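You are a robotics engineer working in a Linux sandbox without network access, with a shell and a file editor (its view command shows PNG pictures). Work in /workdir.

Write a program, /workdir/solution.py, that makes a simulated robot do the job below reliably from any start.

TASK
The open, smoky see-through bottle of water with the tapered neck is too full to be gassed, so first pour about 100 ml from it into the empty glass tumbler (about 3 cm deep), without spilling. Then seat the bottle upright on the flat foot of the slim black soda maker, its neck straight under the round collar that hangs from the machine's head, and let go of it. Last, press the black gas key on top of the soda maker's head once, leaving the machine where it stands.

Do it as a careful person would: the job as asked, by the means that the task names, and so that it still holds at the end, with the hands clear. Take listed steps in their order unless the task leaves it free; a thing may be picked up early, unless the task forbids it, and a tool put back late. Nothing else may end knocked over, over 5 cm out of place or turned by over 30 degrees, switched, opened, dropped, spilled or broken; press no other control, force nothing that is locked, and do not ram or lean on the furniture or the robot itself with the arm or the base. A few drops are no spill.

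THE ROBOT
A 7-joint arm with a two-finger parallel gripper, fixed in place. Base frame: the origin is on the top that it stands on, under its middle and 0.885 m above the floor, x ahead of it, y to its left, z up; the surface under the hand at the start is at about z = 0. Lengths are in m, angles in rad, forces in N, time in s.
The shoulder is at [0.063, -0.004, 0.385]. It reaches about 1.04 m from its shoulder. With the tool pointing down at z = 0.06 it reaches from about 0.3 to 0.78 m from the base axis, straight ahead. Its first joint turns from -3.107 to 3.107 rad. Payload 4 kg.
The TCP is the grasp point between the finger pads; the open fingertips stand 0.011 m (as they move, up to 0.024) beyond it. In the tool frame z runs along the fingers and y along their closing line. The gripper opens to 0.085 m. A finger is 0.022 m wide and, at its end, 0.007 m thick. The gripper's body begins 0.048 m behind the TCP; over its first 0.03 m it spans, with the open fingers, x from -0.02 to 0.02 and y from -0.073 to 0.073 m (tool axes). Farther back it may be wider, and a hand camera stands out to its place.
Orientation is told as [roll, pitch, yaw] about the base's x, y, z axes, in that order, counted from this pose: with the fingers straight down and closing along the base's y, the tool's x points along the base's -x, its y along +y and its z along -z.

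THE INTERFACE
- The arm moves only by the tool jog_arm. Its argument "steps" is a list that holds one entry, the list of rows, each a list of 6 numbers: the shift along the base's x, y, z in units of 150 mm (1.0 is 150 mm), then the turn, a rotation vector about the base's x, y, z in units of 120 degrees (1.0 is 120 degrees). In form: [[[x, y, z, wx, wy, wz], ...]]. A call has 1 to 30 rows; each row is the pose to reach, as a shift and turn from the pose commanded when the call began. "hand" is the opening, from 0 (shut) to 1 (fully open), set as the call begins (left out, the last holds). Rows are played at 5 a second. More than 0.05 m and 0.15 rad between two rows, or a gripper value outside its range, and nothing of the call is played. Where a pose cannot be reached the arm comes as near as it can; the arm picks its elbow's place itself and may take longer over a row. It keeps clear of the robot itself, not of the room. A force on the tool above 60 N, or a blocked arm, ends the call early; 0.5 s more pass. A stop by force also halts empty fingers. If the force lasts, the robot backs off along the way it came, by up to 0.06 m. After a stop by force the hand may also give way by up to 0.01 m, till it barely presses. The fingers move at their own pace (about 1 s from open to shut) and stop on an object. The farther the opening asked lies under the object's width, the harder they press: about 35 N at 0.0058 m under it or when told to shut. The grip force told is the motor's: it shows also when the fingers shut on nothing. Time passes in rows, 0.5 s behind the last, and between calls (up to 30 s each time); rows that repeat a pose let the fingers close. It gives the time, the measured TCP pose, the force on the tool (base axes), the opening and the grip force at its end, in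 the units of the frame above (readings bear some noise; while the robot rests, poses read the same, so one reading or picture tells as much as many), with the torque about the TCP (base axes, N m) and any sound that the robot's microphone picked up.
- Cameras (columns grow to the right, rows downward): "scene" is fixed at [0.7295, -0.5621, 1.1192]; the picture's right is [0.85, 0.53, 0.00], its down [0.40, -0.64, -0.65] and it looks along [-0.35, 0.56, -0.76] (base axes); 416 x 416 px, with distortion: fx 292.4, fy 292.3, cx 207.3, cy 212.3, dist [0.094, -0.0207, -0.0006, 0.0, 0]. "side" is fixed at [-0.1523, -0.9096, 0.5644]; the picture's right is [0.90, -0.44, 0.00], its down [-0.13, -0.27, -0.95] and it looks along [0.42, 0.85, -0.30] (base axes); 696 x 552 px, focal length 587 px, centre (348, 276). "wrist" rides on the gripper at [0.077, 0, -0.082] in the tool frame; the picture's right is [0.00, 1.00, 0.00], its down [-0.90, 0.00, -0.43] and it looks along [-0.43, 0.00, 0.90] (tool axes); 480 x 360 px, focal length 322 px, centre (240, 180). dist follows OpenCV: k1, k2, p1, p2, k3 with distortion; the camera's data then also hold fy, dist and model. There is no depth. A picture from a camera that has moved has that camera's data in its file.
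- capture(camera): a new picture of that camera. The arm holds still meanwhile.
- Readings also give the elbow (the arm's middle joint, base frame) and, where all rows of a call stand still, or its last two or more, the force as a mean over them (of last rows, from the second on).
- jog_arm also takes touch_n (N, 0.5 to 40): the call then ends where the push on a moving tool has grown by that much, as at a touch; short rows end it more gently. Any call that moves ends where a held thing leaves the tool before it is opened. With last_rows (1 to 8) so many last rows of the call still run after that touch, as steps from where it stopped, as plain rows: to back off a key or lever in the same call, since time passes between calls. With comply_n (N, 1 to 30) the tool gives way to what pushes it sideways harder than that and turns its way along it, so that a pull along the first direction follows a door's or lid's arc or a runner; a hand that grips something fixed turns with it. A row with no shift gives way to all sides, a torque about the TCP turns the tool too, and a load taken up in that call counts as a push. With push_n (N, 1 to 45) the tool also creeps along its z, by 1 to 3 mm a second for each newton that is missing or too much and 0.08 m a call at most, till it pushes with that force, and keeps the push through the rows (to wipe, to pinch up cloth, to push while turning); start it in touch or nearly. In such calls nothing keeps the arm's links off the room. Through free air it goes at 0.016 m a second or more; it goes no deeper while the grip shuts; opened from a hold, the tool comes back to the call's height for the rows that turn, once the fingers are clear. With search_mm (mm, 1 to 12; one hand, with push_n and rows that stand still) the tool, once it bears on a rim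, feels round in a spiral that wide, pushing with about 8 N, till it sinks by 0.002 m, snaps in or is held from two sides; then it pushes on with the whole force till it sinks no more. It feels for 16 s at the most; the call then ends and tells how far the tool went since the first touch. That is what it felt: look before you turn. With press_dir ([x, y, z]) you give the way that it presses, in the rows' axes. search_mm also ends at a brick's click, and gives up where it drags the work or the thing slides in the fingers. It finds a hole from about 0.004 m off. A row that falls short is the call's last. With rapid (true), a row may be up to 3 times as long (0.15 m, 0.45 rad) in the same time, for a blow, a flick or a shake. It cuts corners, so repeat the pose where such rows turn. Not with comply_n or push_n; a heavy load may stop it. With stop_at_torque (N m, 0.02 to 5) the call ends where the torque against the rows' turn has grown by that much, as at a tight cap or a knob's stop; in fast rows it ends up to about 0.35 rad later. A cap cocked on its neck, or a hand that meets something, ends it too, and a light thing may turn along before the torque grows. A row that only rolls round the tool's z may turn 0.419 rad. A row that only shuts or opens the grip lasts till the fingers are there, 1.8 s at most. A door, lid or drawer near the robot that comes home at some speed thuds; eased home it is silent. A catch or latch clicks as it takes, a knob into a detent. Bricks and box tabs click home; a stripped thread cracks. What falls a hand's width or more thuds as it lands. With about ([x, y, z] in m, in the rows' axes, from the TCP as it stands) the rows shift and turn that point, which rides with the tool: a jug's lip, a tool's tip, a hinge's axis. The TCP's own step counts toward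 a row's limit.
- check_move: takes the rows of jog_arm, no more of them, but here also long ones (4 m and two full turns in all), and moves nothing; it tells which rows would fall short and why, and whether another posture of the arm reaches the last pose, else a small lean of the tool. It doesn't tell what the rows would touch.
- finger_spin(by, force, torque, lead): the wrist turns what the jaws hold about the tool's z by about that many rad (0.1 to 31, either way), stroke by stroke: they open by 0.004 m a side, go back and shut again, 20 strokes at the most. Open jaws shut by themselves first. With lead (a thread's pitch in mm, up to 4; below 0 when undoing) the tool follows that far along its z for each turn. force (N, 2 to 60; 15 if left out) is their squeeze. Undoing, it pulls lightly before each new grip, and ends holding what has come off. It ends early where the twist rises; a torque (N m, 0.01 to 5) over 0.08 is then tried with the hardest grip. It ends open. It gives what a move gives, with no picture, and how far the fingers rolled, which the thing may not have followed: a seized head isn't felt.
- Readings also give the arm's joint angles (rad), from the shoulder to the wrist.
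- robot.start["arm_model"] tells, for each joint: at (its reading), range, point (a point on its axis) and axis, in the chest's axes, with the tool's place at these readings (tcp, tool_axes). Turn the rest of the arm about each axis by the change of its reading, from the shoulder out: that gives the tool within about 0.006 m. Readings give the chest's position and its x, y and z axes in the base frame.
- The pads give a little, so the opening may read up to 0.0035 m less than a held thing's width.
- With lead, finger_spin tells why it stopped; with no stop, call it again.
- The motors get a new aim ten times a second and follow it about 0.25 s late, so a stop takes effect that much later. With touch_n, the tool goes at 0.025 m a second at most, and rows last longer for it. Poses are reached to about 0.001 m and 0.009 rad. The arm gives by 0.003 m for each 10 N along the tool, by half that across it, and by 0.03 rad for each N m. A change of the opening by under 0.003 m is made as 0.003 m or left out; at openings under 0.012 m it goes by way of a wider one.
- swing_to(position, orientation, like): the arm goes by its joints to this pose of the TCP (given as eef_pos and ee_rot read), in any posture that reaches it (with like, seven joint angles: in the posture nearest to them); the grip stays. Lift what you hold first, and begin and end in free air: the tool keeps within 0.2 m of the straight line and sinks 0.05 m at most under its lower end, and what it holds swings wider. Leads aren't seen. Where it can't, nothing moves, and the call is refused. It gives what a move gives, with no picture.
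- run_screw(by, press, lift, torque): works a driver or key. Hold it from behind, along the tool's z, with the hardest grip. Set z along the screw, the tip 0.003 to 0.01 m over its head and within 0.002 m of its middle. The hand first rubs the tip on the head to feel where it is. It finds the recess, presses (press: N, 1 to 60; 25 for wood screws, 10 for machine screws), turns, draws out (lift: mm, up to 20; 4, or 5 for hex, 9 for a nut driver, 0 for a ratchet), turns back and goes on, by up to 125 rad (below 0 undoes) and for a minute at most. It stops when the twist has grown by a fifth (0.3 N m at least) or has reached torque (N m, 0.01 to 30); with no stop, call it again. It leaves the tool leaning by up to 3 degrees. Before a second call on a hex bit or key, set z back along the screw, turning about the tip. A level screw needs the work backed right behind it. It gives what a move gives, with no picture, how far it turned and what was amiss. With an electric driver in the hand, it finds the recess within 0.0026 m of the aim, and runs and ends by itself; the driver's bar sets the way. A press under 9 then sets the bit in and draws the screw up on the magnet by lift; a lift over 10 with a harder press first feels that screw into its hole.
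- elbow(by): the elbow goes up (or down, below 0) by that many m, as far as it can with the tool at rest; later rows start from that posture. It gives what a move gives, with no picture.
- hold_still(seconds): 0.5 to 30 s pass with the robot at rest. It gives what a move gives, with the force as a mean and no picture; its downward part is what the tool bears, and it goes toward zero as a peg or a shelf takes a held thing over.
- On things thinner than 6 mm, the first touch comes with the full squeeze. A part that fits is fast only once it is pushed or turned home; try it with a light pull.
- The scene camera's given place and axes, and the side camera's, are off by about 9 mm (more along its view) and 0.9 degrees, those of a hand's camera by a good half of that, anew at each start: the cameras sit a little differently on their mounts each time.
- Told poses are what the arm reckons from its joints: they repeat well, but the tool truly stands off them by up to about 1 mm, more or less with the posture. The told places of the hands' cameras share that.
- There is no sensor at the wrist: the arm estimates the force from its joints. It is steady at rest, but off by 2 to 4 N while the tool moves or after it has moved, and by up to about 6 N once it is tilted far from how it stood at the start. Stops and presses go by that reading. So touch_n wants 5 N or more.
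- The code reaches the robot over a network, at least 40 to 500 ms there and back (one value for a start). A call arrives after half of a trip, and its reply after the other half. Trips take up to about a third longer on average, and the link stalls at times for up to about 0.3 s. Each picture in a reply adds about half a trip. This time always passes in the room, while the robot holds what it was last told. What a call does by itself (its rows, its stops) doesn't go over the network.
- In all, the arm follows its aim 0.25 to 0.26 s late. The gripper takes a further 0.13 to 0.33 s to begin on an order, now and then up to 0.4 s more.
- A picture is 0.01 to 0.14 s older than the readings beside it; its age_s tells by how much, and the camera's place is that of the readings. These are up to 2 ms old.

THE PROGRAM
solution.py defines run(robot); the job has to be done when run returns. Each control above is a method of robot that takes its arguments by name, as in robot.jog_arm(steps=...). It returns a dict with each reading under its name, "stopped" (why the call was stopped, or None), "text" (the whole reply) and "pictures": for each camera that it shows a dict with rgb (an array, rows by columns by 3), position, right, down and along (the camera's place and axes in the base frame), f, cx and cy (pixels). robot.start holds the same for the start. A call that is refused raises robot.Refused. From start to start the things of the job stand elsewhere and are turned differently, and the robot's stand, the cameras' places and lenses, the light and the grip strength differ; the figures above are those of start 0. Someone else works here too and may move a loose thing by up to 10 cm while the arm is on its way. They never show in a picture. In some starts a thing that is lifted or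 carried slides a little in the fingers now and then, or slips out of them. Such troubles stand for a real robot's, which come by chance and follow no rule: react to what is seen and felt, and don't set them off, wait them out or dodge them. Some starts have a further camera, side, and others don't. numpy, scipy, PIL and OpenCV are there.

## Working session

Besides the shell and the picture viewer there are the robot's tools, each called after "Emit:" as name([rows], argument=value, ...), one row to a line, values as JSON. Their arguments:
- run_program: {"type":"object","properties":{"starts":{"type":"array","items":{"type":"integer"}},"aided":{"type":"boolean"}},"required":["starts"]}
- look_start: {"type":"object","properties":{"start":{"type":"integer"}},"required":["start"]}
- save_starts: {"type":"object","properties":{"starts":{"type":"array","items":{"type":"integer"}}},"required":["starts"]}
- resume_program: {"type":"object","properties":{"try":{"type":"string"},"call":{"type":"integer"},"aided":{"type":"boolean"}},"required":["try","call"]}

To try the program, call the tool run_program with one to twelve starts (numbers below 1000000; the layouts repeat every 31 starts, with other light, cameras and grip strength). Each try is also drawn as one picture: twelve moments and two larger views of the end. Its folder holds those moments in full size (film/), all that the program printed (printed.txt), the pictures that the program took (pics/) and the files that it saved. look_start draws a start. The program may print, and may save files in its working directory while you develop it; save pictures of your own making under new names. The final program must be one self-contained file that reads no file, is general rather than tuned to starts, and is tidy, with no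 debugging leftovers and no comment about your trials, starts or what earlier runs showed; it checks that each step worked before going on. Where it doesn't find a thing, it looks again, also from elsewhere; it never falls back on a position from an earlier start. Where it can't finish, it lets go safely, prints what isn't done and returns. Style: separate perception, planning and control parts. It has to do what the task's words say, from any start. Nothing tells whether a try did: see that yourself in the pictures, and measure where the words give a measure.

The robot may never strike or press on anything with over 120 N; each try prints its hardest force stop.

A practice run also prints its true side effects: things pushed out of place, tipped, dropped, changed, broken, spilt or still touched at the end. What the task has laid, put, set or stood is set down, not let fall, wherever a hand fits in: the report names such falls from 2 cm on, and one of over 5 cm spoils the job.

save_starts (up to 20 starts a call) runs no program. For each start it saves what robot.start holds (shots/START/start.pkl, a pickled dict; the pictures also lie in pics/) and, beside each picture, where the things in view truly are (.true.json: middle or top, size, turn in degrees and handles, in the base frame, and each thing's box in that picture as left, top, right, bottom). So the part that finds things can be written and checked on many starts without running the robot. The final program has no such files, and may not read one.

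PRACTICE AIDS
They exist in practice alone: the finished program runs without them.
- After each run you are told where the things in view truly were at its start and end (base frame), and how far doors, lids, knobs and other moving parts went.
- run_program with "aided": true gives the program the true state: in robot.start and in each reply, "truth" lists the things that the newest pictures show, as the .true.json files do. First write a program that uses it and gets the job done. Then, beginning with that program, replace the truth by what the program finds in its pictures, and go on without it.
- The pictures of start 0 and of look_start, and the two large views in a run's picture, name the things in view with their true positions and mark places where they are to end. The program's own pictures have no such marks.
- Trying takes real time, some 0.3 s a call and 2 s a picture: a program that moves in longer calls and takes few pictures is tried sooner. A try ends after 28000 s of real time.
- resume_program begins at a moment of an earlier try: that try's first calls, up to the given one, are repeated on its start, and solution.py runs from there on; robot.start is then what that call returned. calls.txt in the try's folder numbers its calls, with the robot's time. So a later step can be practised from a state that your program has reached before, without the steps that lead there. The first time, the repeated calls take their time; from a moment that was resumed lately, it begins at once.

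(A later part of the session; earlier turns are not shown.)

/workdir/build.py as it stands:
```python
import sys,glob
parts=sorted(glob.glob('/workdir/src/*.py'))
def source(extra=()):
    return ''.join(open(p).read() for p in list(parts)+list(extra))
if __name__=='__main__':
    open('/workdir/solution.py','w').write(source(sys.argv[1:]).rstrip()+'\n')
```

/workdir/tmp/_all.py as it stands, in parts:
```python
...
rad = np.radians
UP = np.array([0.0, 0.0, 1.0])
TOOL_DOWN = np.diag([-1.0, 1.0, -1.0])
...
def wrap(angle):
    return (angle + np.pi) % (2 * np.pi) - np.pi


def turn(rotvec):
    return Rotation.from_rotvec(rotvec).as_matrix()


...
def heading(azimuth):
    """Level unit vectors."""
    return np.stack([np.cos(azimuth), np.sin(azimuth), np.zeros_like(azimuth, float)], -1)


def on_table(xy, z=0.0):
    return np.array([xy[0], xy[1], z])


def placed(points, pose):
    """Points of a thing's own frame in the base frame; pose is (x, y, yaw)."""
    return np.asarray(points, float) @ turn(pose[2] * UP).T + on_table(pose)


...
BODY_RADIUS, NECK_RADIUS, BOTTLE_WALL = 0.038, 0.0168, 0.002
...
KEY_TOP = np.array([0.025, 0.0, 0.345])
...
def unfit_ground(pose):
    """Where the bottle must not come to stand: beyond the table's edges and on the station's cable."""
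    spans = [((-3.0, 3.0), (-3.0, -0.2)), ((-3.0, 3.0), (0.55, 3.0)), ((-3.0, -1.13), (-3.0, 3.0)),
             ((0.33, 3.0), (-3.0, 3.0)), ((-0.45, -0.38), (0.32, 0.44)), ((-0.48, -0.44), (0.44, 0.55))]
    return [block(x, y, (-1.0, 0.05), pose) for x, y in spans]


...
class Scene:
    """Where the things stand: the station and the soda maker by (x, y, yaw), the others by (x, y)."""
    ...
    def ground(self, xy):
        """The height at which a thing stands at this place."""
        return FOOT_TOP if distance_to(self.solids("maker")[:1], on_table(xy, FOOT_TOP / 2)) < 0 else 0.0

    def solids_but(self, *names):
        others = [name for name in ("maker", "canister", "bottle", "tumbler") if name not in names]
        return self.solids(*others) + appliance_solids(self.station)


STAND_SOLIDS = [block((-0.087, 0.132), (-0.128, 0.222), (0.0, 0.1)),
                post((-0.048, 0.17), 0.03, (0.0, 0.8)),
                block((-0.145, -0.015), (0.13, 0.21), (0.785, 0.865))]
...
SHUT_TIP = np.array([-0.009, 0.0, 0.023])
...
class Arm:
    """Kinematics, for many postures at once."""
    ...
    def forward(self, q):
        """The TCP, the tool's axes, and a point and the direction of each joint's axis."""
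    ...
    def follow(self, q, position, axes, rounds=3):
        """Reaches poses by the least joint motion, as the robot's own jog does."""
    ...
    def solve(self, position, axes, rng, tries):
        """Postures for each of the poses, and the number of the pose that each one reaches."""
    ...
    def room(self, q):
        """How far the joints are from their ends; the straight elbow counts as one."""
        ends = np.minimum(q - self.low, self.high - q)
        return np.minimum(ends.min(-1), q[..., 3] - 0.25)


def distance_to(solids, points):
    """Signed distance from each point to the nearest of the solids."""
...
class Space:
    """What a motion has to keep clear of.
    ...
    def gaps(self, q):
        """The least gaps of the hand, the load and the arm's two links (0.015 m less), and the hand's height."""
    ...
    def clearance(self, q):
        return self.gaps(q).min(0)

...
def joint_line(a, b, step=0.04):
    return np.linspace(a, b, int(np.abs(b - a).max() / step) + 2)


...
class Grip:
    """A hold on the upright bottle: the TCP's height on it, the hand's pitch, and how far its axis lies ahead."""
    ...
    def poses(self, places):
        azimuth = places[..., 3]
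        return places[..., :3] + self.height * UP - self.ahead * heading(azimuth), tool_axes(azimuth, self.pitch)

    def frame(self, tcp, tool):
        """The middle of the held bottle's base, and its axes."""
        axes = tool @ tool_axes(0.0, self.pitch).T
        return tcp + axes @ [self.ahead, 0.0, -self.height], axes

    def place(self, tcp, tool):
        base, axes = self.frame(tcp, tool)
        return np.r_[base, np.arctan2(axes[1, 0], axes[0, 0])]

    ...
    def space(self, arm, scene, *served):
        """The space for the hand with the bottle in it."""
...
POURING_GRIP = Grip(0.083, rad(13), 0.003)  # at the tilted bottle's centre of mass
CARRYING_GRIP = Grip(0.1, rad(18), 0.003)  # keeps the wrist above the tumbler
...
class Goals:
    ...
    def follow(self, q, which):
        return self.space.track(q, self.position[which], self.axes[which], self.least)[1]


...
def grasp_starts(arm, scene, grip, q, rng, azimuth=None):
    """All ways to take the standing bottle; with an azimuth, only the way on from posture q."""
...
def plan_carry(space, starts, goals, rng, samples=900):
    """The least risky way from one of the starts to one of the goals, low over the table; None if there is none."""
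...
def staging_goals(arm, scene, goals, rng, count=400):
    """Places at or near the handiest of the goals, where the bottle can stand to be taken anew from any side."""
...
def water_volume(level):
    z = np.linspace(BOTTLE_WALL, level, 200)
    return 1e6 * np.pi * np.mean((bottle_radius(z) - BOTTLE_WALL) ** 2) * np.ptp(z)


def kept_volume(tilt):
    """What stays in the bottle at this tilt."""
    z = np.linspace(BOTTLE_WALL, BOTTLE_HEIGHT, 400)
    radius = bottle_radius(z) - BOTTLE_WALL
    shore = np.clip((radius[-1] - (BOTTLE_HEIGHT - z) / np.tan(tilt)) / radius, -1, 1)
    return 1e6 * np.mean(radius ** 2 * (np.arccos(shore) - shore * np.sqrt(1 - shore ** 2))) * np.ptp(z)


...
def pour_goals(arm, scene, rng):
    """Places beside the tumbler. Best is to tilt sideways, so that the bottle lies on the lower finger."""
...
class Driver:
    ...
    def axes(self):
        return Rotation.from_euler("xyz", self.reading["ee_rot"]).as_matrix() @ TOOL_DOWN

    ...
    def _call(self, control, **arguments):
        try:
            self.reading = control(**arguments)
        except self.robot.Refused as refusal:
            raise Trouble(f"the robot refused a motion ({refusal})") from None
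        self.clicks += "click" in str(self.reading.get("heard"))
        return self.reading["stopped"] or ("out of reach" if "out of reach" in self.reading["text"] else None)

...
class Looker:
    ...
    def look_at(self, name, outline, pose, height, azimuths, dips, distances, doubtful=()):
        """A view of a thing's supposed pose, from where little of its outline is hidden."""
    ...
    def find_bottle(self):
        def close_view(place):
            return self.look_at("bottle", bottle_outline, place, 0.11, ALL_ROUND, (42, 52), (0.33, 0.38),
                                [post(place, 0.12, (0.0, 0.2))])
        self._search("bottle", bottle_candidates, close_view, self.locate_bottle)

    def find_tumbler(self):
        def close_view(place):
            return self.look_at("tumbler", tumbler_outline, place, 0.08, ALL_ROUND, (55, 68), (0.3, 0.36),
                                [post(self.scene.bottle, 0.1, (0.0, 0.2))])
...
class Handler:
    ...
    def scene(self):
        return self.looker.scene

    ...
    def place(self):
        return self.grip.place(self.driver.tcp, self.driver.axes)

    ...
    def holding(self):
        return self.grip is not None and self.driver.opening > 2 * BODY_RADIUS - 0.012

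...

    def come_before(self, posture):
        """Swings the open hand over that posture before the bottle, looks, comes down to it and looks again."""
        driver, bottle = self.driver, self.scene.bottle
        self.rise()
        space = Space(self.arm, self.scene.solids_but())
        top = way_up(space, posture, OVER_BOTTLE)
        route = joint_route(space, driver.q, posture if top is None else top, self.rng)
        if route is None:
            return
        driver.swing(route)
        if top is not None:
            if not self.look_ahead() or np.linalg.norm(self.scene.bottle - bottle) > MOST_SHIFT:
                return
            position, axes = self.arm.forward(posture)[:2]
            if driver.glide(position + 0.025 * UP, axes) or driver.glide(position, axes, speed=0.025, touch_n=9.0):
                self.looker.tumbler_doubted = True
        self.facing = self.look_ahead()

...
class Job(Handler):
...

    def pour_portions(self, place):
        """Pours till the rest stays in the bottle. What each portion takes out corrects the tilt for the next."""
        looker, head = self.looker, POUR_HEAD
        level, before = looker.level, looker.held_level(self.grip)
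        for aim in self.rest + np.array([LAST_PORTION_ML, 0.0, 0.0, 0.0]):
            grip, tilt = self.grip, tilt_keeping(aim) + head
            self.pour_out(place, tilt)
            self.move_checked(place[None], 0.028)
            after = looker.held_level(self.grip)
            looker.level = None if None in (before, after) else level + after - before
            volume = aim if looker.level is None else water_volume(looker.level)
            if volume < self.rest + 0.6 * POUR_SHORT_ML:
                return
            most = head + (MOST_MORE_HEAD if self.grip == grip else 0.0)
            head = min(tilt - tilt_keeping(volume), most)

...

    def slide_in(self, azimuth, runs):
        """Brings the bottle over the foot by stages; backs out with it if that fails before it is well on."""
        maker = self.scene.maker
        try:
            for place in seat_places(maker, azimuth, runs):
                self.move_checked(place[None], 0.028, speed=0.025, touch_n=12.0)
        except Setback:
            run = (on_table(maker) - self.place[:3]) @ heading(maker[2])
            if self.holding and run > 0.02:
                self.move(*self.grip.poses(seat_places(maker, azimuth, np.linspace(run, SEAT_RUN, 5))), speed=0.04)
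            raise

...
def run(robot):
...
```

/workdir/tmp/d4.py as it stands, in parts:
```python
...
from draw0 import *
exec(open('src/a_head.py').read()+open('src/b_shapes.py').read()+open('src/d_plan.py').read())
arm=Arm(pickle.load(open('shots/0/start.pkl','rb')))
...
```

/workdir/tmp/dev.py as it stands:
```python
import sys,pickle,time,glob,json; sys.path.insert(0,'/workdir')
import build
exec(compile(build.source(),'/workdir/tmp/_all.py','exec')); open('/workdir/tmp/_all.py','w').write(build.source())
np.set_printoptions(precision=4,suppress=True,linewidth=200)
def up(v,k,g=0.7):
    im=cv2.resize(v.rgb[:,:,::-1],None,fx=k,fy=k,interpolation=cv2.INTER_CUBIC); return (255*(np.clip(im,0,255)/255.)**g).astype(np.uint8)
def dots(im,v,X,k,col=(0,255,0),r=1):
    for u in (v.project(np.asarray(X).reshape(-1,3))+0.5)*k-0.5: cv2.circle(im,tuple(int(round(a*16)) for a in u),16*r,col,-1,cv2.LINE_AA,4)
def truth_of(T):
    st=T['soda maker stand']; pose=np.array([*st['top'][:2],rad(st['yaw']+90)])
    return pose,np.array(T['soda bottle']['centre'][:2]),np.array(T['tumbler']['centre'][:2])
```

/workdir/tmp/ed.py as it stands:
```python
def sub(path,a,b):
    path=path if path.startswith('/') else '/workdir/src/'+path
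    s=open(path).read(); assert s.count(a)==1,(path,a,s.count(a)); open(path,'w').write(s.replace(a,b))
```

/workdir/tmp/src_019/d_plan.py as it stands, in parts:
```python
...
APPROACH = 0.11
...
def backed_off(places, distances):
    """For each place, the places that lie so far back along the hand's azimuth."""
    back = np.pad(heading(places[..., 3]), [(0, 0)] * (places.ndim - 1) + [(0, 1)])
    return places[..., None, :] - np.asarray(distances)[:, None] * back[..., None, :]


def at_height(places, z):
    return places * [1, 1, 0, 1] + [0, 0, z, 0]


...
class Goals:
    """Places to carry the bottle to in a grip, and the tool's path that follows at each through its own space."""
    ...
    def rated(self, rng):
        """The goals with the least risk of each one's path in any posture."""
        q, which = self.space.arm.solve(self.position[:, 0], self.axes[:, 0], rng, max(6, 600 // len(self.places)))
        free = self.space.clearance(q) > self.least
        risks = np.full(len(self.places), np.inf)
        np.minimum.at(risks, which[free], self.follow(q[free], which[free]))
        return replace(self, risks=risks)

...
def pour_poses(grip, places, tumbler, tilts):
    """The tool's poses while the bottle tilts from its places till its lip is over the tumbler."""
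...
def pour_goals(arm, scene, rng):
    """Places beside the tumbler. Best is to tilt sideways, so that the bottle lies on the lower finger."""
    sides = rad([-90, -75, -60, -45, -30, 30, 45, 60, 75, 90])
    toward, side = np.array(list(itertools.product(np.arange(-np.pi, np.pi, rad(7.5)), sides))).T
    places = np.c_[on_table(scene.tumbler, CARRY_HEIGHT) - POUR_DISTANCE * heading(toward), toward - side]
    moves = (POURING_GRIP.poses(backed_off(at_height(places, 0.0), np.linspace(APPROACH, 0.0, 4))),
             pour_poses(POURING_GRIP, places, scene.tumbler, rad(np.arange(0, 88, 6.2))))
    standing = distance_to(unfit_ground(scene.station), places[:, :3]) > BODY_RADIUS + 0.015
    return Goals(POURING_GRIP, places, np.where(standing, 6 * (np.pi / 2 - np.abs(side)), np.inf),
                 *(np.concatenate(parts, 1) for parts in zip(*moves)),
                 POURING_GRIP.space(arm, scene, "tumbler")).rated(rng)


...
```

```bash
cd /workdir && cat > tmp/lay.py <<'EOF'
exec(open('/workdir/tmp/dev.py').read())
import re
def layout(s):
    T={}
    for f in glob.glob(f'/workdir/shots/{s}/pics/*.true.json'):
        d=json.load(open(f))
        for t in (d if isinstance(d,list) else d.get('things',[])): T[t['name']]=t
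    if s==21: T['soda maker stand']=dict(top=[0.675,-0.262,0.016],yaw=-90)
    pose,bo,tu=truth_of(T)
    return Scene(pose,pose,placed([0.005,-0.111,0],pose)[:2],bo,tu)
def load(s):
    start=pickle.load(open(f'/workdir/shots/{s}/start.pkl','rb')); return start,Arm(start),layout(s)
def to_station(p,pose): return ((on_table(p)-on_table(pose))@turn(pose[2]*UP))[:2]
EOF
cat > tmp/z2.py <<'EOF'
exec(open('/workdir/tmp/lay.py').read())
for s in range(26):
    try: start,arm,sc=load(s)
    except Exception as e: print(s,'?',e); continue
    rng=np.random.default_rng(0)
    g=pour_goals(arm,sc,rng); tot=g.risks+g.costs
    sh=np.array([0.063,0])
    print(s,'robot',to_station([0,0],sc.station).round(2),'%4.0f'%-np.degrees(sc.station[2]),'bottle',to_station(sc.bottle,sc.station).round(2),'r %.2f'%np.linalg.norm(sc.bottle-sh),'tumbler',to_station(sc.tumbler,sc.station).round(2),sc.tumbler.round(2),'r %.2f'%np.linalg.norm(sc.tumbler-sh),'goals',np.isfinite(tot).sum(),'best %.1f'%tot.min())
print(arm.low,arm.high)
EOF
python tmp/z2.py
```

```text
0 robot [-0.63  0.41]  -45 bottle [-0.4   0.17] r 0.27 tumbler [-0.7   0.03] [ 0.22 -0.32] r 0.35 goals 61 best 3.9
1 robot [-0.63  0.41]  -45 bottle [-0.25  0.09] r 0.43 tumbler [-0.72  0.01] [ 0.22 -0.35] r 0.38 goals 83 best 3.9
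2 robot [-0.63  0.31]  -90 bottle [-0.2   0.08] r 0.46 tumbler [-0.65 -0.05] [ 0.36 -0.03] r 0.30 goals 36 best 4.0
3 robot [-0.73 -0.04]  -45 bottle [-0.27  0.11] r 0.46 tumbler [-0.43  0.06] [0.14 0.28] r 0.29 goals 24 best 4.0
4 robot [-0.63  0.41]  -45 bottle [-0.41  0.15] r 0.27 tumbler [-0.66  0.17] [ 0.14 -0.2 ] r 0.21 goals 34 best 4.2
5 robot [-0.78 -0.04]   -0 bottle [-0.26 -0.06] r 0.45 tumbler [-0.5   0.25] [0.27 0.29] r 0.36 goals 18 best 4.7
6 robot [-0.82 -0.04]  -45 bottle [-0.37 -0.12] r 0.41 tumbler [-0.62  0.13] [0.03 0.27] r 0.27 goals 13 best 4.9
7 robot [-0.73 -0.04]  -45 bottle [-0.34  0.13] r 0.40 tumbler [-0.4 -0. ] [0.21 0.26] r 0.29 goals 36 best 4.1
8 robot [-0.77 -0.04]  -45 bottle [-0.14 -0.12] r 0.59 tumbler [-0.5   0.21] [0.02 0.37] r 0.37 goals 8 best 5.6
9 robot [-0.78 -0.04]   -0 bottle [-0.26 -0.  ] r 0.45 tumbler [-0.59  0.22] [0.18 0.26] r 0.28 goals 10 best 7.4
10 robot [-0.77  0.01]  -45 bottle [-0.13 -0.14] r 0.61 tumbler [-0.42  0.03] [0.24 0.27] r 0.32 goals 37 best 4.0
11 robot [-0.63  0.31]  -90 bottle [-0.39 -0.08] r 0.40 tumbler [-0.64 -0.03] [ 0.34 -0.01] r 0.28 goals 46 best 4.0
12 robot [-0.83  0.01]  -45 bottle [-0.36 -0.07] r 0.42 tumbler [-0.55  0.01] [0.19 0.19] r 0.23 goals 34 best 4.6
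13 robot [-0.63  0.31]  -90 bottle [-0.22 -0.14] r 0.55 tumbler [-0.61 -0.13] [0.44 0.02] r 0.38 goals 47 best 3.8
14 robot [-0.88 -0.04]  -45 bottle [-0.3   0.12] r 0.57 tumbler [-0.6  -0.05] [0.2  0.19] r 0.23 goals 28 best 4.3
15 robot [-0.63  0.41]  -45 bottle [-0.35  0.1 ] r 0.35 tumbler [-0.64  0.08] [ 0.23 -0.25] r 0.30 goals 45 best 3.9
16 robot [-0.63  0.31]  -90 bottle [-0.27 -0.13] r 0.52 tumbler [-0.66 -0.06] [ 0.37 -0.04] r 0.31 goals 38 best 3.9
17 robot [-0.77  0.01]  -45 bottle [-0.31 -0.15] r 0.44 tumbler [-0.52 -0.06] [0.23 0.13] r 0.21 goals 23 best 4.0
18 robot [-0.77  0.01]  -45 bottle [-0.22 -0.04] r 0.51 tumbler [-0.48 -0.04] [0.25 0.18] r 0.25 goals 35 best 3.9
19 robot [-0.63  0.41]  -90 bottle [-0.43 -0.1 ] r 0.49 tumbler [-0.63  0.06] [ 0.35 -0.01] r 0.29 goals 40 best 4.0
20 robot [-0.63  0.31]  -90 bottle [-0.43 -0.14] r 0.44 tumbler [-0.58 -0.08] [0.39 0.05] r 0.33 goals 36 best 4.5
21 robot [-0.68  0.26]   -0 bottle [-0.14  0.  ] r 0.54 tumbler [-0.67 -0.14] [ 0.  -0.4] r 0.41 goals 37 best 4.6
22 robot [-0.68  0.16]  -90 bottle [-0.14 -0.11] r 0.57 tumbler [-0.69 -0.12] [ 0.28 -0.01] r 0.22 goals 8 best 10.0
23 robot [-0.78  0.06]   -0 bottle [-0.17 -0.1 ] r 0.56 tumbler [-0.58 -0.11] [ 0.19 -0.17] r 0.21 goals 6 best 9.0
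24 robot [-0.83 -0.04]   45 bottle [-0.35 -0.12] r 0.44 tumbler [-0.63 -0.16] [ 0.05 -0.22] r 0.22 goals 2 best 6.2
25 robot [-0.77 -0.04]  -45 bottle [-0.27  0.05] r 0.48 tumbler [-0.51  0.09] [0.09 0.28] r 0.28 goals 15 best 4.0
[-3.0543 -2.1991 -3.0543  0.0349 -3.0543 -2.042  -3.0543] [3.0543 2.1991 3.0543 2.5307 3.0543 2.042  3.0543]
```

```bash
cd /workdir && cat > tmp/z3.py <<'EOF'
exec(open('/workdir/tmp/lay.py').read())
def why(space,q,position,axes,least=0.008):
    """trace one path"""
    q=q[None].copy(); least=np.minimum(least,space.gaps(q)-0.002)[:,0]
    for step in range(len(position)):
        b=q; q,reached=space.arm.follow(q,position[step][None],axes[step][None]); g=space.gaps(q)[:,0]; room=space.arm.room(q)[0]
        bad=[n for n,c in zip(['hand','load','upper','fore','height'],g<=least) if c]+(['reach'] if not reached[0] else [])+(['jump'] if np.abs(q-b).max()>=0.45 else [])+(['room%d'%np.argmin(np.minimum(q-space.arm.low,space.arm.high-q))] if room<=0.1 else [])
        if bad: return q[0],(step,*bad)
    return q[0],None
if __name__=='__main__':
  from collections import Counter
  for s,b,az in ((23,[0.308,-0.156],-83),(24,[0.147,-0.294],-128)):
    start,arm,sc=load(s); rng=np.random.default_rng(0); q=np.array(start['joint angles'])
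    g=pour_goals(arm,sc,rng); k=np.argmin(np.linalg.norm(g.places[:,:2]-b,axis=1)+np.abs(wrap(g.places[:,3]-rad(az))))
    sc.bottle=np.array(b); print(s,g.places[k],g.risks[k])
    st=grasp_starts(arm,sc,POURING_GRIP,q,rng); sp=POURING_GRIP.space(arm,sc)
    for i in np.flatnonzero(np.abs(wrap(st.places[:,3]-rad(az)))<0.06)[:12]:
        w=g.places[k]-st.places[i]; w[3]=wrap(w[3])
        pl=st.places[i]+np.linspace(0,1,33)[:,None]*w
        q1,r=why(sp,st.holding[i],*POURING_GRIP.poses(pl))
        q2,r2=why(g.space,q1,g.position[k],g.axes[k]) if r is None else (None,None)
        print('  ',st.holding[i].round(2),'%.1f'%st.risks[i],'carry',r,'goal',r2,sp.gaps(st.holding[i][None])[:,0].round(3))
    qs,which=arm.solve(g.position[k,:1],g.axes[k,:1],rng,60)
    print(Counter(why(g.space,x,g.position[k],g.axes[k])[1] if g.space.clearance(x[None])[0]>0.008 else 'start' for x in qs))
    for x in qs:
        if g.space.clearance(x[None])[0]>0.008 and why(g.space,x,g.position[k],g.axes[k])[1] is None: print('   ok',x.round(2))
EOF
python tmp/z3.py
```

```text
23 [ 0.31   -0.1553  0.015  -1.4399] 8.959852597697518
   [0.58 1.47 0.   2.18 1.24 1.14 2.65] 5.8 carry None goal (0, 'reach') [0.021 0.037 0.104 0.035 0.037]
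   [ 0.47  1.48 -0.12  2.17  1.29  1.28  2.6 ] 4.7 carry None goal (0, 'reach') [0.021 0.037 0.129 0.035 0.037]
   [-2.   -1.66 -2.47  2.16 -2.68 -0.45  0.34] 5.6 carry None goal (0, 'reach') [0.021 0.037 0.056 0.036 0.037]
   [ 1.09  1.59  0.52  2.19 -2.42 -0.54  0.03] 4.1 carry None goal (0, 'reach') [0.021 0.037 0.074 0.036 0.037]
   [ 0.56  1.47 -0.03  2.18 -1.89 -1.17 -0.5 ] 3.9 carry None goal (0, 'reach') [0.021 0.037 0.112 0.036 0.037]
   [ 0.41  1.49 -0.18  2.18 -1.83 -1.36 -0.56] 3.8 carry None goal (0, 'reach') [0.021 0.037 0.119 0.035 0.037]
   [ 0.48  1.48 -0.11  2.18 -1.86 -1.27 -0.54] 3.8 carry None goal (0, 'reach') [0.021 0.037 0.131 0.036 0.037]
   [ 0.87  1.5   0.29  2.19 -2.1  -0.79 -0.3 ] 4.2 carry None goal (0, 'reach') [0.021 0.037 0.045 0.036 0.037]
   [ 0.96  1.53  0.38  2.19 -2.2  -0.68 -0.2 ] 4.2 carry None goal (0, 'reach') [0.021 0.037 0.047 0.036 0.037]
   [ 0.24  1.54 -0.35  2.17 -1.77 -1.59 -0.62] 4.4 carry None goal (0, 'reach') [0.021 0.037 0.095 0.032 0.037]
   [ 1.22  1.67  0.66  2.2  -2.83 -0.44  0.43] 9.8 carry None goal (0, 'reach') [0.021 0.037 0.06  0.036 0.037]
   [ 0.88  1.5   0.3   2.19 -2.11 -0.78 -0.29] 4.2 carry None goal (0, 'reach') [0.021 0.037 0.044 0.036 0.037]
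Counter({None: 18, 'start': 11, (11, 'upper'): 3, (14, 'fore'): 3, (9, 'room4'): 2, (12, 'upper', 'fore'): 1, (13, 'fore', 'room4'): 1, (13, 'fore'): 1, (8, 'room4'): 1, (12, 'fore'): 1, (3, 'room6'): 1, (11, 'room4'): 1})
   ok [ 0.96  1.41  0.05  2.04 -2.32 -1.09 -0.19]
   ok [ 0.66  1.45 -0.29  2.03  1.04  1.41  2.7 ]
   ok [ 0.65  1.46 -0.3   2.02  1.05  1.43  2.69]
   ok [ 0.35  1.63 -0.66  2.02  1.2   1.85  2.49]
   ok [ 0.79  1.42 -0.15  2.03 -2.18 -1.27 -0.35]
   ok [ 0.62  1.47 -0.34  2.02  1.06  1.47  2.67]
   ok [ 0.55  1.5  -0.42  2.02  1.1   1.56  2.62]
   ok [ 0.69  1.44 -0.25  2.03 -2.12 -1.38 -0.42]
   ok [ 0.7   1.44 -0.25  2.03 -2.12 -1.37 -0.41]
   ok [ 1.05  1.41  0.15  2.04 -2.41 -1.01 -0.09]
   ok [ 0.79  1.42 -0.14  2.03 -2.18 -1.27 -0.34]
   ok [ 0.8   1.42 -0.14  2.03 -2.19 -1.26 -0.34]
   ok [ 0.81  1.42 -0.12  2.03  0.95  1.25  2.82]
   ok [ 0.76  1.43 -0.18  2.03 -2.16 -1.3  -0.37]
   ok [ 0.78  1.42 -0.15  2.03 -2.18 -1.28 -0.35]
   ok [ 1.04  1.41  0.14  2.04 -2.39 -1.02 -0.11]
   ok [ 0.6   1.48 -0.37  2.03 -2.06 -1.5  -0.49]
   ok [ 0.47  1.54 -0.52  2.02 -2.   -1.67 -0.57]
24 [ 0.1492 -0.2951  0.015   4.0579] 6.214252918515788
   [ 0.68  1.92  0.98  2.14 -0.65  0.59 -1.69] 3.8 carry None goal (0, 'reach') [0.021 0.018 0.123 0.078 0.037]
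   [ 0.59  1.82  0.89  2.14 -0.37  0.51 -1.98] 2.8 carry None goal (14, 'room1') [0.021 0.018 0.133 0.078 0.037]
   [-0.32  1.45 -0.11  2.12  1.27  1.3   2.69] 5.4 carry None goal (0, 'reach') [0.021 0.018 0.198 0.078 0.037]
   [-2.43 -2.05 -2.    2.1  -0.87  0.75 -1.45] 7.2 carry None goal (0, 'reach') [0.021 0.018 0.095 0.078 0.037]
   [ 0.51  1.73  0.79  2.14 -0.03  0.47 -2.31] 2.7 carry None goal (14, 'room6') [0.021 0.018 0.143 0.078 0.037]
   [ 0.02  1.46  0.26  2.13 -2.09 -0.88 -0.24] 3.1 carry None goal (0, 'reach') [0.021 0.018 0.135 0.078 0.037]
   [ 0.41  1.64  0.67  2.14 -2.79 -0.5   0.45] 7.5 carry None goal (0, 'reach') [0.021 0.018 0.154 0.078 0.037]
   [ 0.58  1.8   0.88  2.14 -0.33  0.5  -2.02] 2.8 carry None goal (14, 'room1') [0.021 0.018 0.134 0.078 0.037]
   [-0.28  1.44 -0.07  2.12 -1.89 -1.25 -0.43] 3.0 carry None goal (0, 'reach') [0.021 0.018 0.195 0.078 0.037]
   [-0.28  1.44 -0.07  2.12 -1.89 -1.25 -0.43] 3.0 carry None goal (0, 'reach') [0.021 0.018 0.195 0.078 0.037]
   [ 0.74  2.    1.05  2.14  2.33 -0.69  1.61] 5.9 carry None goal (0, 'reach') [0.021 0.018 0.115 0.078 0.037]
   [ 0.42  1.65  0.69  2.14 -2.84 -0.49  0.5 ] 9.7 carry None goal (0, 'reach') [0.021 0.018 0.152 0.078 0.037]
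Counter({None: 20, (14, 'room1'): 5, (13, 'room1'): 2, (10, 'room4'): 2, (16, 'room4'): 2, (1, 'room6'): 1, (15, 'room6'): 1, (3, 'room1'): 1, (18, 'room4'): 1, (7, 'room1'): 1, (9, 'room4'): 1, (15, 'room1'): 1, (9, 'room1'): 1, (14, 'room6'): 1, (16, 'room6'): 1, (12, 'room1'): 1, (17, 'room4'): 1, (5, 'room6'): 1, (11, 'room4'): 1})
   ok [ 0.17  1.39  0.08  1.98 -2.33 -1.12 -0.11]
   ok [-0.21  1.46 -0.37  1.96  1.09  1.54  2.73]
   ok [-0.16  1.44 -0.3   1.97  1.06  1.47  2.76]
   ok [-0.16  1.44 -0.3   1.97 -2.09 -1.47 -0.38]
   ok [-0.46  1.62 -0.68  1.96  1.22  1.9   2.56]
   ok [-0.02  1.41 -0.14  1.97 -2.18 -1.32 -0.28]
   ok [-0.17  1.45 -0.32  1.97  1.06  1.49  2.75]
   ok [-0.27  1.49 -0.44  1.96  1.12  1.61  2.69]
   ok [-0.11  1.43 -0.25  1.97 -2.11 -1.42 -0.35]
   ok [-0.11  1.43 -0.25  1.97 -2.12 -1.42 -0.35]
   ok [ 0.26  1.4   0.19  1.98 -2.43 -1.04 -0.01]
   ok [-0.02  1.41 -0.14  1.97 -2.18 -1.32 -0.28]
   ok [ 0.01  1.4  -0.11  1.97 -2.2  -1.29 -0.26]
   ok [ 0.33  1.42  0.27  1.98 -2.5  -0.98  0.07]
   ok [ 0.01  1.4  -0.1   1.97  0.94  1.28  2.89]
   ok [-0.15  1.44 -0.3   1.97 -2.09 -1.47 -0.38]
   ok [-0.04  1.41 -0.16  1.97 -2.17 -1.33 -0.29]
   ok [ 0.21  1.4   0.14  1.98 -2.38 -1.08 -0.06]
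   ok [-0.21  1.46 -0.36  1.97 -2.06 -1.53 -0.41]
   ok [-0.37  1.55 -0.56  1.96 -1.97 -1.76 -0.52]
```

```bash
cd /workdir && cat > tmp/sim.py <<'EOF'
"""kinematic simulation of the whole control flow, with true places instead of pictures"""
import os; os.environ['OMP_NUM_THREADS']=os.environ['OPENBLAS_NUM_THREADS']='1'
exec(open('/workdir/tmp/lay.py').read())
cv2.setNumThreads(1)
KNOWN=[layout(s) for s in range(26)]
START=pickle.load(open('/workdir/shots/0/start.pkl','rb'))
def random_layout(seed):
    r=np.random.default_rng(seed); pose=KNOWN[r.integers(26)].station.copy(); sh=np.array([0.063,0])
    while True:
        t=placed([r.uniform(-0.74,-0.38),r.uniform(-0.16,0.27),0],pose)[:2]; b=placed([r.uniform(-0.45,-0.13),r.uniform(-0.15,0.19),0],pose)[:2]
        sc=Scene(pose,pose,placed([0.005,-0.111,0],pose)[:2],b,t); fixed=sc.solids_but('bottle','tumbler')
        if (0.2<np.linalg.norm(t-sh)<0.42 and 0.26<np.linalg.norm(b-sh)<0.62 and np.linalg.norm(t-b)>0.13
            and distance_to(STAND_SOLIDS,on_table(t,0.01))>0.047 and distance_to(STAND_SOLIDS,on_table(b,0.01))>0.1
            and distance_to(fixed,on_table(t,0.01))>0.1 and distance_to(fixed,on_table(b,0.01))>0.065): return sc
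class World: pass
class Robot:
    class Refused(Exception): pass
    def __init__(s,w,start): s.w=w; s.start=dict(start); s.arm=Arm(start); s.q=np.array(start['joint angles']); s.op=0.085; s.clock=0
    def reply(s,stopped=None,text='',heard=None):
        tcp,tool=(p[0] for p in s.arm.forward(s.q)[:2])
        with warnings.catch_warnings():
            warnings.simplefilter('ignore'); e=Rotation.from_matrix(tool@TOOL_DOWN).as_euler('xyz')
        s.w.calls+=1
        return {'joint angles':s.q.copy(),'eef_pos':tcp,'ee_rot':e,'opening':s.op,'stopped':stopped,'text':text,'heard':heard}
    def gap(s,q):
        w=s.w; sc=w.scene; tcp=s.arm.forward(q)[0]
        if s.op<0.01: return
        near=np.linalg.norm(tcp[:,:2]-sc.bottle,axis=1).min()<0.09 or w.held is not None
        sp=Space(s.arm,sc.solids_but('bottle') if near else sc.solids_but(),max(s.op,0.076))
        g=sp.gaps(q).min(1); g[2:4]+=0.015
        if np.linalg.norm(tcp[:,:2]-sc.maker[:2],axis=1).min()<0.1: g[0]=1
        if g.min()<w.gap[0]: w.gap=(g.min(),int(g.argmin()),w.calls)
    def swing_to(s,position,orientation,like):
        s.gap(joint_line(s.q,np.array(like),0.1)); s.clock+=2; s.q=np.array(like); return s.reply()
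    def hold_still(s,seconds):
        w=s.w; s.clock+=seconds; tcp,tool=(p[0] for p in s.arm.forward(s.q)[:2]); ax=w.held.frame(tcp,tool)[1]
        w.vol=min(w.vol,kept_volume(np.arccos(ax[2,2])-rad(1.9))); return s.reply()
    def jog_arm(s,steps,hand=None,touch_n=None):
        w=s.w; rows=np.array(steps[0]); tcp,tool=(p[0] for p in s.arm.forward(s.q)[:2]); s.clock+=0.5+0.2*len(rows)
        if hand is not None:
            s.op=hand*0.085
            if s.op<0.07 and np.linalg.norm(tcp[:2]-w.scene.bottle)<0.02 and tcp[2]<0.15:
                s.op=0.075; az=np.arctan2(tool[1,2],tool[0,2]); w.grasps+=1
                w.held=Grip(tcp[2]-w.scene.ground(w.scene.bottle),-np.arcsin(tool[2,2]),(w.scene.bottle-tcp[:2])@heading(az)[:2])
            elif w.held is not None: w.scene.bottle=w.held.place(tcp,tool)[:2]; w.held=None
            return s.reply()
        qs=[]; stop=None; text=''; heard=None
        for row in rows:
            q,ok=s.arm.follow(s.q,(tcp+0.15*row[:3])[None],(turn(row[3:]*rad(120))@tool)[None],rounds=6)
            if not ok[0] or s.arm.room(q)[0]<0.0: text='out of reach'; w.events.append('reach'); break
            p,a=(x[0] for x in s.arm.forward(q)[:2])
            if w.held is not None:
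                pl=w.held.place(p,a)
                if touch_n and pl[2]<w.scene.ground(pl)-0.001: stop='touch'; break
                w.scene.bottle=pl[:2]
            if s.op<0.01 and touch_n and (p+a@SHUT_TIP)[2]<KEY_TOP[2]-0.004: stop='touch'; heard='click'; w.clicks+=1; break
            s.q=q[0]; qs.append(s.q)
        if qs: s.gap(np.array(qs))
        return s.reply(stop,text,heard)
def level_of(vol): return brentq(lambda l: water_volume(l)-vol,0.01,0.2)
class FakeLooker(Looker):
    def view(s): return None
    def seen(s,name): setattr(s.scene,name,getattr(W.scene,name)+W.rng.normal(0,0.0008,2))
    def find_all(s):
        t=W.scene; s.scene=Scene(t.station,t.maker,t.canister); s.seen('bottle'); s.find_bottle(); s.seen('tumbler'); s.find_tumbler()
    def _search(s,name,candidates,close_view,locate): s.seen(name); close_view(getattr(s.scene,name)); locate(None)
    def locate_bottle(s,view): s.seen('bottle'); s.level=level_of(W.vol); return True
    def locate_tumbler(s,view): s.seen('tumbler'); return True
    def check_tumbler(s,*a): pass
    def maker_in_place(s,view): return True
    def find_maker(s): s.look_at("maker",soda_maker_outline,s.scene.maker,0.13,s.scene.maker[2]+rad(np.arange(0,26,5)),(40,46,52),(0.38,0.44,0.5))
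    def held_shift(s,grip):
        tool=s.driver.axes
        if W.rng.random()<W.slip and W.held.frame(s.driver.tcp,tool)[1][2,2]>0.99:
            pl=W.held.place(s.driver.tcp,tool); W.held=replace(W.held,height=W.held.height+max(0,pl[2]-W.scene.ground(pl))); W.events.append('slip')
        return np.array([W.held.ahead-grip.ahead,0,grip.height-W.held.height,grip.pitch-W.held.pitch,0])
    def held_level(s,grip): return level_of(W.vol)
Looker=FakeLooker
def spy(cls,name,fmt):
    f=getattr(cls,name)
    def g(self,*a,**k):
        try: r=f(self,*a,**k)
        except Trouble as e: W.events.append(f'!{name}:{e}'); raise
        t=fmt(r,*a)
        if t: W.events.append(t)
        return r
    setattr(cls,name,g)
def side(c):
    d=W.scene.tumbler-c.places[-1,:2]; return np.degrees(wrap(np.arctan2(d[1],d[0])-c.places[-1,3]))
spy(Handler,'line_up',lambda r,g: '%s %.0f%s'%(g.__name__[:4],r.cost,' side%.0f'%side(r) if g is pour_goals else ''))
spy(Handler,'plan',lambda r,g: 'none' if r is None else None)
spy(Handler,'come_before',lambda r,g: None); spy(Handler,'carry',lambda r,*a: None); spy(Job,'pour_portions',lambda r,*a: None); spy(Job,'slide_in',lambda r,*a: None)
def simulate(seed,slip=0.02):
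    global W
    W=World(); W.scene=copy.deepcopy(KNOWN[seed%100]) if seed<1000 else random_layout(seed); W.rng=np.random.default_rng(seed)
    W.held=None; W.vol=v0=water_volume(0.118); W.calls=W.grasps=W.clicks=0; W.gap=(1,0,0); W.events=[]; W.slip=slip
    b0=W.scene.bottle.copy(); robot=Robot(W,START); t=time.process_time()
    import io; out=io.StringIO()
    with contextlib.redirect_stdout(out): run(robot)
    sc=W.scene; ok=W.clicks==1 and abs(v0-W.vol-100)<20 and np.linalg.norm(sc.bottle-sc.maker[:2])<0.007
    ev=' '.join(k+('x%d'%n if (n:=len(list(g)))>1 else '') for k,g in itertools.groupby(W.events))
    print(seed,'ok  ' if ok else 'FAIL','grasps',W.grasps,'calls',W.calls,'cpu %.0f'%(time.process_time()-t),'gap %.0f/%d@%d'%(1000*W.gap[0],*W.gap[1:]),'|',ev[:260],out.getvalue().strip()[-60:],
          '' if ok else 'rob %s %.0f B %s T %s'%(to_station([0,0],sc.station).round(2),-np.degrees(sc.station[2]),to_station(b0,sc.station).round(2),to_station(sc.tumbler,sc.station).round(2)),flush=True)
if __name__=='__main__':
    for a in sys.argv[1:]:
        for seed in (range(*map(int,a.split(':'))) if ':' in a else [int(a)]): simulate(seed)
EOF
sed -i "s#; open('/workdir/tmp/_all.py','w').write(build.source())#; open('/workdir/tmp/_all.py','w').write(build.source())#" tmp/dev.py
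(timeout 500 python tmp/sim.py 22 23 0 > tmp/o1.txt 2>&1 &  timeout 500 python tmp/sim.py 24 8 9 > tmp/o2.txt 2>&1; wait); cat tmp/o1.txt tmp/o2.txt
```

```text
22 ok   grasps 7 calls 156 cpu 39 gap 6/0@111 | nonex3 pour 27 side30 seat 14  
23 FAIL grasps 27 calls 298 cpu 133 gap 24/0@17 | none slip nonex14 !line_up:there is no free way for the bottle nonex14 !line_up:there is no free way for the bottle  pressing the gas key (there is no free way for the bottle). rob [-0.78  0.06] -0 B [-0.17 -0.1 ] T [-0.58 -0.11]
0 ok   grasps 3 calls 108 cpu 10 gap 19/0@75 | pour 9 side75 seat 14  
24 FAIL grasps 27 calls 289 cpu 177 gap 28/0@56 | nonex14 !line_up:there is no free way for the bottle nonex10 slipx2 !carry:the bottle slid in the fingers nonex3 !line_up:there is no free way for the bottle  pressing the gas key (there is no free way for the bottle). rob [-0.83 -0.04] 45 B [-0.35 -0.12] T [-0.63 -0.16]
8 ok   grasps 3 calls 92 cpu 9 gap 20/0@26 | slip pour 14 side-30 seat 15  
9 ok   grasps 3 calls 87 cpu 10 gap 22/0@67 | pour 9 side-46 seat 15  
```

```bash
cd /workdir && python - <<'EOF'
exec(open('/workdir/tmp/ed.py').read())
sub('d_plan.py','''    moves = (POURING_GRIP.poses(backed_off(at_height(places, 0.0), np.linspace(APPROACH, 0.0, 4))),
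             pour_poses(POURING_GRIP, places, scene.tumbler, rad(np.arange(0, 88, 6.2))))
    standing = distance_to(unfit_ground(scene.station), places[:, :3]) > BODY_RADIUS + 0.015
    return Goals(POURING_GRIP, places, np.where(standing, 6 * (np.pi / 2 - np.abs(side)), np.inf),
                 *(np.concatenate(parts, 1) for parts in zip(*moves)),
                 POURING_GRIP.space(arm, scene, "tumbler")).rated(rng)
''','''    standing = distance_to(unfit_ground(scene.station) + STAND_SOLIDS, places[:, :3]) > BODY_RADIUS + 0.015
    places, side = places[standing], side[standing]
    out_and_in = APPROACH * (1 - np.abs(np.linspace(-1, 1, 7)))
    moves = (POURING_GRIP.poses(backed_off(at_height(places, 0.0), out_and_in)),
             pour_poses(POURING_GRIP, places, scene.tumbler, rad(np.arange(0, 88, 6.2))))
    return Goals(POURING_GRIP, places, 6 * (np.pi / 2 - np.abs(side)),
                 *(np.concatenate(parts, 1) for parts in zip(*moves)),
                 POURING_GRIP.space(arm, scene, "tumbler")).rated(rng)
''')
EOF
(timeout 570 python tmp/sim.py 22 23 1000:1040:2 > tmp/o1.txt 2>&1 &  timeout 570 python tmp/sim.py 24 8 9 1001:1040:2 > tmp/o2.txt 2>&1; wait); cat tmp/o1.txt tmp/o2.txt
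```

```text
22 ok   grasps 4 calls 123 cpu 16 gap 6/0@78 | none pour 18 side30 seat 14  
23 ok   grasps 4 calls 114 cpu 21 gap 8/0@49 | slip nonex2 pour 17 side90 seat 19  
1000 ok   grasps 3 calls 89 cpu 7 gap 18/0@54 | pour 8 side74 seat 14 slipx2 !slide_in:the bottle slid in the fingers seat 13  
1002 ok   grasps 3 calls 110 cpu 14 gap 8/0@45 | pour 9 side90 seat 13 slip  
1004 ok   grasps 2 calls 71 cpu 4 gap 9/0@15 | pour 10 side90 seat 14  
1006 ok   grasps 3 calls 104 cpu 11 gap 21/0@84 | pour 9 side75 seat 14  
1008 ok   grasps 3 calls 87 cpu 10 gap 19/0@35 | pour 8 side75 seat 14  
1010 ok   grasps 3 calls 85 cpu 11 gap 19/0@34 | pour 7 side75 seat 13  
1012 ok   grasps 3 calls 85 cpu 11 gap 11/0@31 | pour 9 side89 seat 12  
1014 ok   grasps 3 calls 97 cpu 12 gap 8/0@39 | pour 9 side90 seat 12 slip  
1016 ok   grasps 3 calls 97 cpu 11 gap 8/0@39 | pour 9 side90 seat 13  
1018 ok   grasps 3 calls 86 cpu 10 gap 22/0@69 | pour 11 side-45 seat 15  
1020 ok   grasps 6 calls 152 cpu 112 gap 6/0@103 | nonex27 !line_up:there is no free way for the bottle nonex14 pour 28 side30 seat 14  
1022 ok   grasps 4 calls 100 cpu 58 gap 8/0@46 | nonex18 pour 21 side90 seat 16  
1024 ok   grasps 3 calls 79 cpu 10 gap 18/0@29 | pour 9 side75 seat 12  
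1026 ok   grasps 3 calls 90 cpu 10 gap 7/0@10 | pour 8 side-75 slip seat 14  
1028 ok   grasps 3 calls 106 cpu 11 gap 19/0@42 | pour 7 side74 seat 13 slip  
1030 ok   grasps 3 calls 86 cpu 9 gap 22/0@67 | pour 10 side-45 seat 15 slip  
1032 ok   grasps 4 calls 94 cpu 13 gap 22/0@33 | pour 10 side-60 seat 15  
1034 ok   grasps 3 calls 113 cpu 9 gap 9/0@46 | pour 8 side90 slip seat 14  
1036 ok   grasps 3 calls 84 cpu 9 gap 8/0@28 | pour 12 side-90 seat 15  
1038 ok   grasps 3 calls 108 cpu 10 gap 19/0@40 | pour 9 side75 seat 14 slip  
24 ok   grasps 3 calls 80 cpu 8 gap 8/0@24 | pour 11 side-90 seat 14  
8 ok   grasps 3 calls 86 cpu 8 gap 22/0@65 | pour 12 side-30 seat 15  
9 ok   grasps 3 calls 90 cpu 10 gap 22/0@68 | pour 10 side-46 seat 15 slip  
1001 ok   grasps 3 calls 87 cpu 11 gap 7/0@33 | pour 10 side91 seat 14  
1003 ok   grasps 3 calls 93 cpu 13 gap 9/0@33 | pour 13 side90 seat 17  
1005 ok   grasps 3 calls 84 cpu 9 gap 14/0@67 | pour 8 side-75 seat 15  
1007 ok   grasps 3 calls 116 cpu 11 gap 8/0@47 | pour 10 side-90 seat 15  
1009 ok   grasps 3 calls 84 cpu 10 gap 20/0@31 | slip pour 8 side75 seat 13  
1011 ok   grasps 3 calls 93 cpu 13 gap 20/0@34 | slip pour 11 side76 seat 17  
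1013 ok   grasps 3 calls 91 cpu 12 gap 18/0@35 | pour 10 side75 seat 16  
1015 ok   grasps 3 calls 84 cpu 11 gap 19/0@34 | pour 8 side75 seat 12  
1017 ok   grasps 3 calls 83 cpu 10 gap 8/0@30 | pour 9 side90 seat 13  
1019 ok   grasps 3 calls 89 cpu 12 gap 20/0@36 | pour 9 side75 seat 14  
1021 ok   grasps 3 calls 113 cpu 11 gap 20/0@43 | pour 9 side75 seat 14 slip  
1023 ok   grasps 3 calls 99 cpu 11 gap 10/0@39 | pour 9 side89 seat 14  
1025 ok   grasps 3 calls 93 cpu 10 gap 20/0@28 | pour 7 side-76 seat 13 slip  
1027 ok   grasps 2 calls 68 cpu 4 gap 20/0@16 | pour 8 side75 seat 13  
1029 ok   grasps 4 calls 101 cpu 14 gap 18/0@75 | pour 8 side75 seat 12 slipx2 !slide_in:the bottle slid in the fingers seat 13  
1031 ok   grasps 4 calls 114 cpu 13 gap 11/0@63 | none slip pour 12 side-60 slip seat 13  
1033 ok   grasps 2 calls 72 cpu 4 gap 19/0@18 | pour 9 side75 seat 12  
1035 ok   grasps 3 calls 89 cpu 10 gap 8/0@32 | pour 10 side90 seat 14  
1037 ok   grasps 4 calls 96 cpu 15 gap 20/0@32 | pour 10 side-75 seat 14 slip  
1039 ok   grasps 4 calls 104 cpu 16 gap 13/0@76 | pour 10 side-59 seat 17  
```

```bash
cd /workdir && (nohup python tmp/sim.py 1040:1110 > tmp/o3.txt 2>&1 &) ; cat > tmp/z4.py <<'EOF'
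exec(open('/workdir/tmp/sim.py').read().split("if __name__")[0])
exec(open('/workdir/tmp/z3.py').read().split("if __name__")[0].split('\n',1)[1])
from collections import Counter
def plan(arm,sc,q,g,rng,az=None):
    return plan_carry(g.grip.space(arm,sc),grasp_starts(arm,sc,g.grip,q,rng,az),g,rng)
f=lambda c:'None' if c is None else '%.1f/%.2f'%(c.cost,c.span)
arm=Arm(START); q=np.array(START['joint angles'])
for s in map(int,sys.argv[1:]):
    sc=copy.deepcopy(KNOWN[s]) if s<100 else random_layout(s); rng=np.random.default_rng(0)
    print(s,'rob',to_station([0,0],sc.station).round(2),-np.degrees(sc.station[2]),'B',sc.bottle.round(3),to_station(sc.bottle,sc.station).round(2),'T',sc.tumbler.round(3),to_station(sc.tumbler,sc.station).round(2))
    for grip in (POURING_GRIP,CARRYING_GRIP):
        st=grasp_starts(arm,sc,grip,q,rng); print(' starts',len(st.places),sorted(set(np.degrees(st.places[:,3]).round().astype(int).tolist())),st.risks.min() if len(st.risks) else None)
    g=pour_goals(arm,sc,rng); tot=g.risks+g.costs; o=np.argsort(tot)
    print(' finite',np.isfinite(tot).sum(),'of',len(tot))
    for k in o[:6]:
        if np.isfinite(tot[k]):
            d=sc.tumbler-g.places[k,:2]; tw=np.arctan2(d[1],d[0])
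            print('   ',g.places[k,:2],'az %.0f toward %.0f side %.0f'%(np.degrees(wrap(g.places[k,3])),np.degrees(tw),np.degrees(wrap(tw-g.places[k,3]))),'risk %.1f cost %.1f'%(g.risks[k],g.costs[k]))
    if not np.isfinite(tot).any(): continue
    print(' direct',f(plan(arm,sc,q,g,rng)))
    for rep in range(3):
        sg=staging_goals(arm,sc,g,rng); c=plan(arm,sc,q,sg,rng); print(' staging goals',np.isfinite(sg.risks).sum(),f(c),None if c is None else c.places[-1])
EOF
python tmp/z4.py 1020 1022 23 22
```

```text
1020 rob [-0.68  0.16] -90.0 B [0.282 0.451] [-0.22 -0.12] T [0.289 0.037] [-0.64 -0.13]
 starts 145 [110, 115, 120, 125, 130, 135, 140, 145, 150, 155] 1.2022753950438538
 starts 249 [0, 90, 95, 100, 105, 110, 115, 120, 125, 130, 135, 140, 145, 150, 155, 160] 0.4991027406183098
 finite 10 of 200
    [ 0.2295 -0.0668] az 105 toward 60 side -45 risk 3.5 cost 4.7
    [ 0.2435 -0.0737] az 97 toward 67 side -30 risk 2.5 cost 6.3
    [ 0.2584 -0.0788] az 105 toward 75 side -30 risk 2.6 cost 6.3
    [ 0.2295 -0.0668] az 135 toward 60 side -75 risk 7.4 cost 1.6
    [ 0.2435 -0.0737] az 127 toward 67 side -60 risk 6.8 cost 3.1
    [ 0.2584 -0.0788] az 120 toward 75 side -45 risk 5.5 cost 4.7
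 direct None
 staging goals 136 29.1/0.24 [0.2226 0.2422 0.015  3.097 ]
 staging goals 131 None None
 staging goals 119 None None
1022 rob [-0.68  0.16] -90.0 B [0.055 0.453] [-0.22  0.11] T [0.252 0.187] [-0.49 -0.09]
 starts 123 [-180, -175, -170, 145, 150, 155, 160, 165, 170, 175] 1.3457982083806774
 starts 253 [-180, -175, -170, -165, 120, 125, 130, 135, 140, 145, 150, 155, 160, 165, 170, 175] 0.695990401239301
 finite 19 of 180
    [0.2212 0.0712] az 150 toward 75 side -75 risk 3.4 cost 1.6
    [0.2212 0.0712] az 135 toward 75 side -60 risk 3.1 cost 3.1
    [0.2212 0.0712] az 165 toward 75 side -90 risk 6.4 cost 0.0
    [0.2522 0.0671] az 135 toward 90 side -45 risk 1.8 cost 4.7
    [0.2366 0.0682] az 157 toward 82 side -75 risk 5.5 cost 1.6
    [0.2366 0.0682] az 142 toward 82 side -60 risk 4.2 cost 3.1
 direct None
 staging goals 161 None None
 staging goals 163 None None
 staging goals 156 None None
23 rob [-0.78  0.06] -0.0 B [ 0.602 -0.158] [-0.17 -0.1 ] T [ 0.191 -0.171] [-0.58 -0.11]
 starts 228 [-40, -35, -30, -25, 20, 25, 30, 35, 40, 45, 50, 55, 60, 65, 70] 1.3088301297017493
 starts 368 [-75, -50, -45, -40, -35, 0, 5, 10, 15, 20, 25, 30, 35, 40, 45, 50, 55, 60, 65, 70] 0.6145229201650166
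 finite 6 of 170
    [ 0.31   -0.1553] az -83 toward -172 side -90 risk 8.8 cost 0.0
    [ 0.2067 -0.052 ] az 172 toward -98 side 90 risk 10.9 cost 0.0
    [ 0.0751 -0.2021] az 45 toward 15 side -30 risk 5.5 cost 6.3
    [ 0.0751 -0.2021] az 60 toward 15 side -45 risk 7.6 cost 4.7
    [ 0.072  -0.1867] az 52 toward 7 side -45 risk 8.2 cost 4.7
    [ 0.072  -0.1867] az 37 toward 7 side -30 risk 7.6 cost 6.3
 direct 17.1/0.29
 staging goals 81 18.2/0.29 [ 0.31   -0.1553  0.015   1.4562]
 staging goals 79 18.9/0.29 [ 0.31   -0.1553  0.015  -2.2032]
 staging goals 76 16.9/0.20 [ 0.4058 -0.142   0.015   1.035 ]
22 rob [-0.68  0.16] -90.0 B [0.275 0.532] [-0.14 -0.11] T [ 0.282 -0.011] [-0.69 -0.12]
 starts 215 [80, 85, 90, 95, 100, 105, 110, 115, 120, 125, 130, 135, 140, 145, 150] 1.2626828520706508
 starts 265 [85, 90, 95, 100, 105, 110, 115, 120, 125, 130, 135, 140, 145, 150, 155] 0.5601515527689414
 finite 6 of 180
    [ 0.222  -0.1149] az 90 toward 60 side -30 risk 3.3 cost 6.3
    [0.2509 0.1049] az -105 toward -75 side 30 risk 4.1 cost 6.3
    [0.222  0.0929] az -105 toward -60 side 45 risk 7.0 cost 4.7
    [ 0.2361 -0.1219] az 97 toward 67 side -30 risk 5.5 cost 6.3
    [0.222  0.0929] az -90 toward -60 side 30 risk 6.2 cost 6.3
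    [0.222  0.0929] az -120 toward -60 side 60 risk 9.6 cost 3.1
 direct 30.0/0.45
 staging goals 113 22.8/0.27 [0.1842 0.279  0.015  2.661 ]
 staging goals 126 23.0/0.44 [0.222  0.0929 0.015  4.2909]
 staging goals 113 20.6/0.38 [0.215  0.1593 0.015  3.0494]
```

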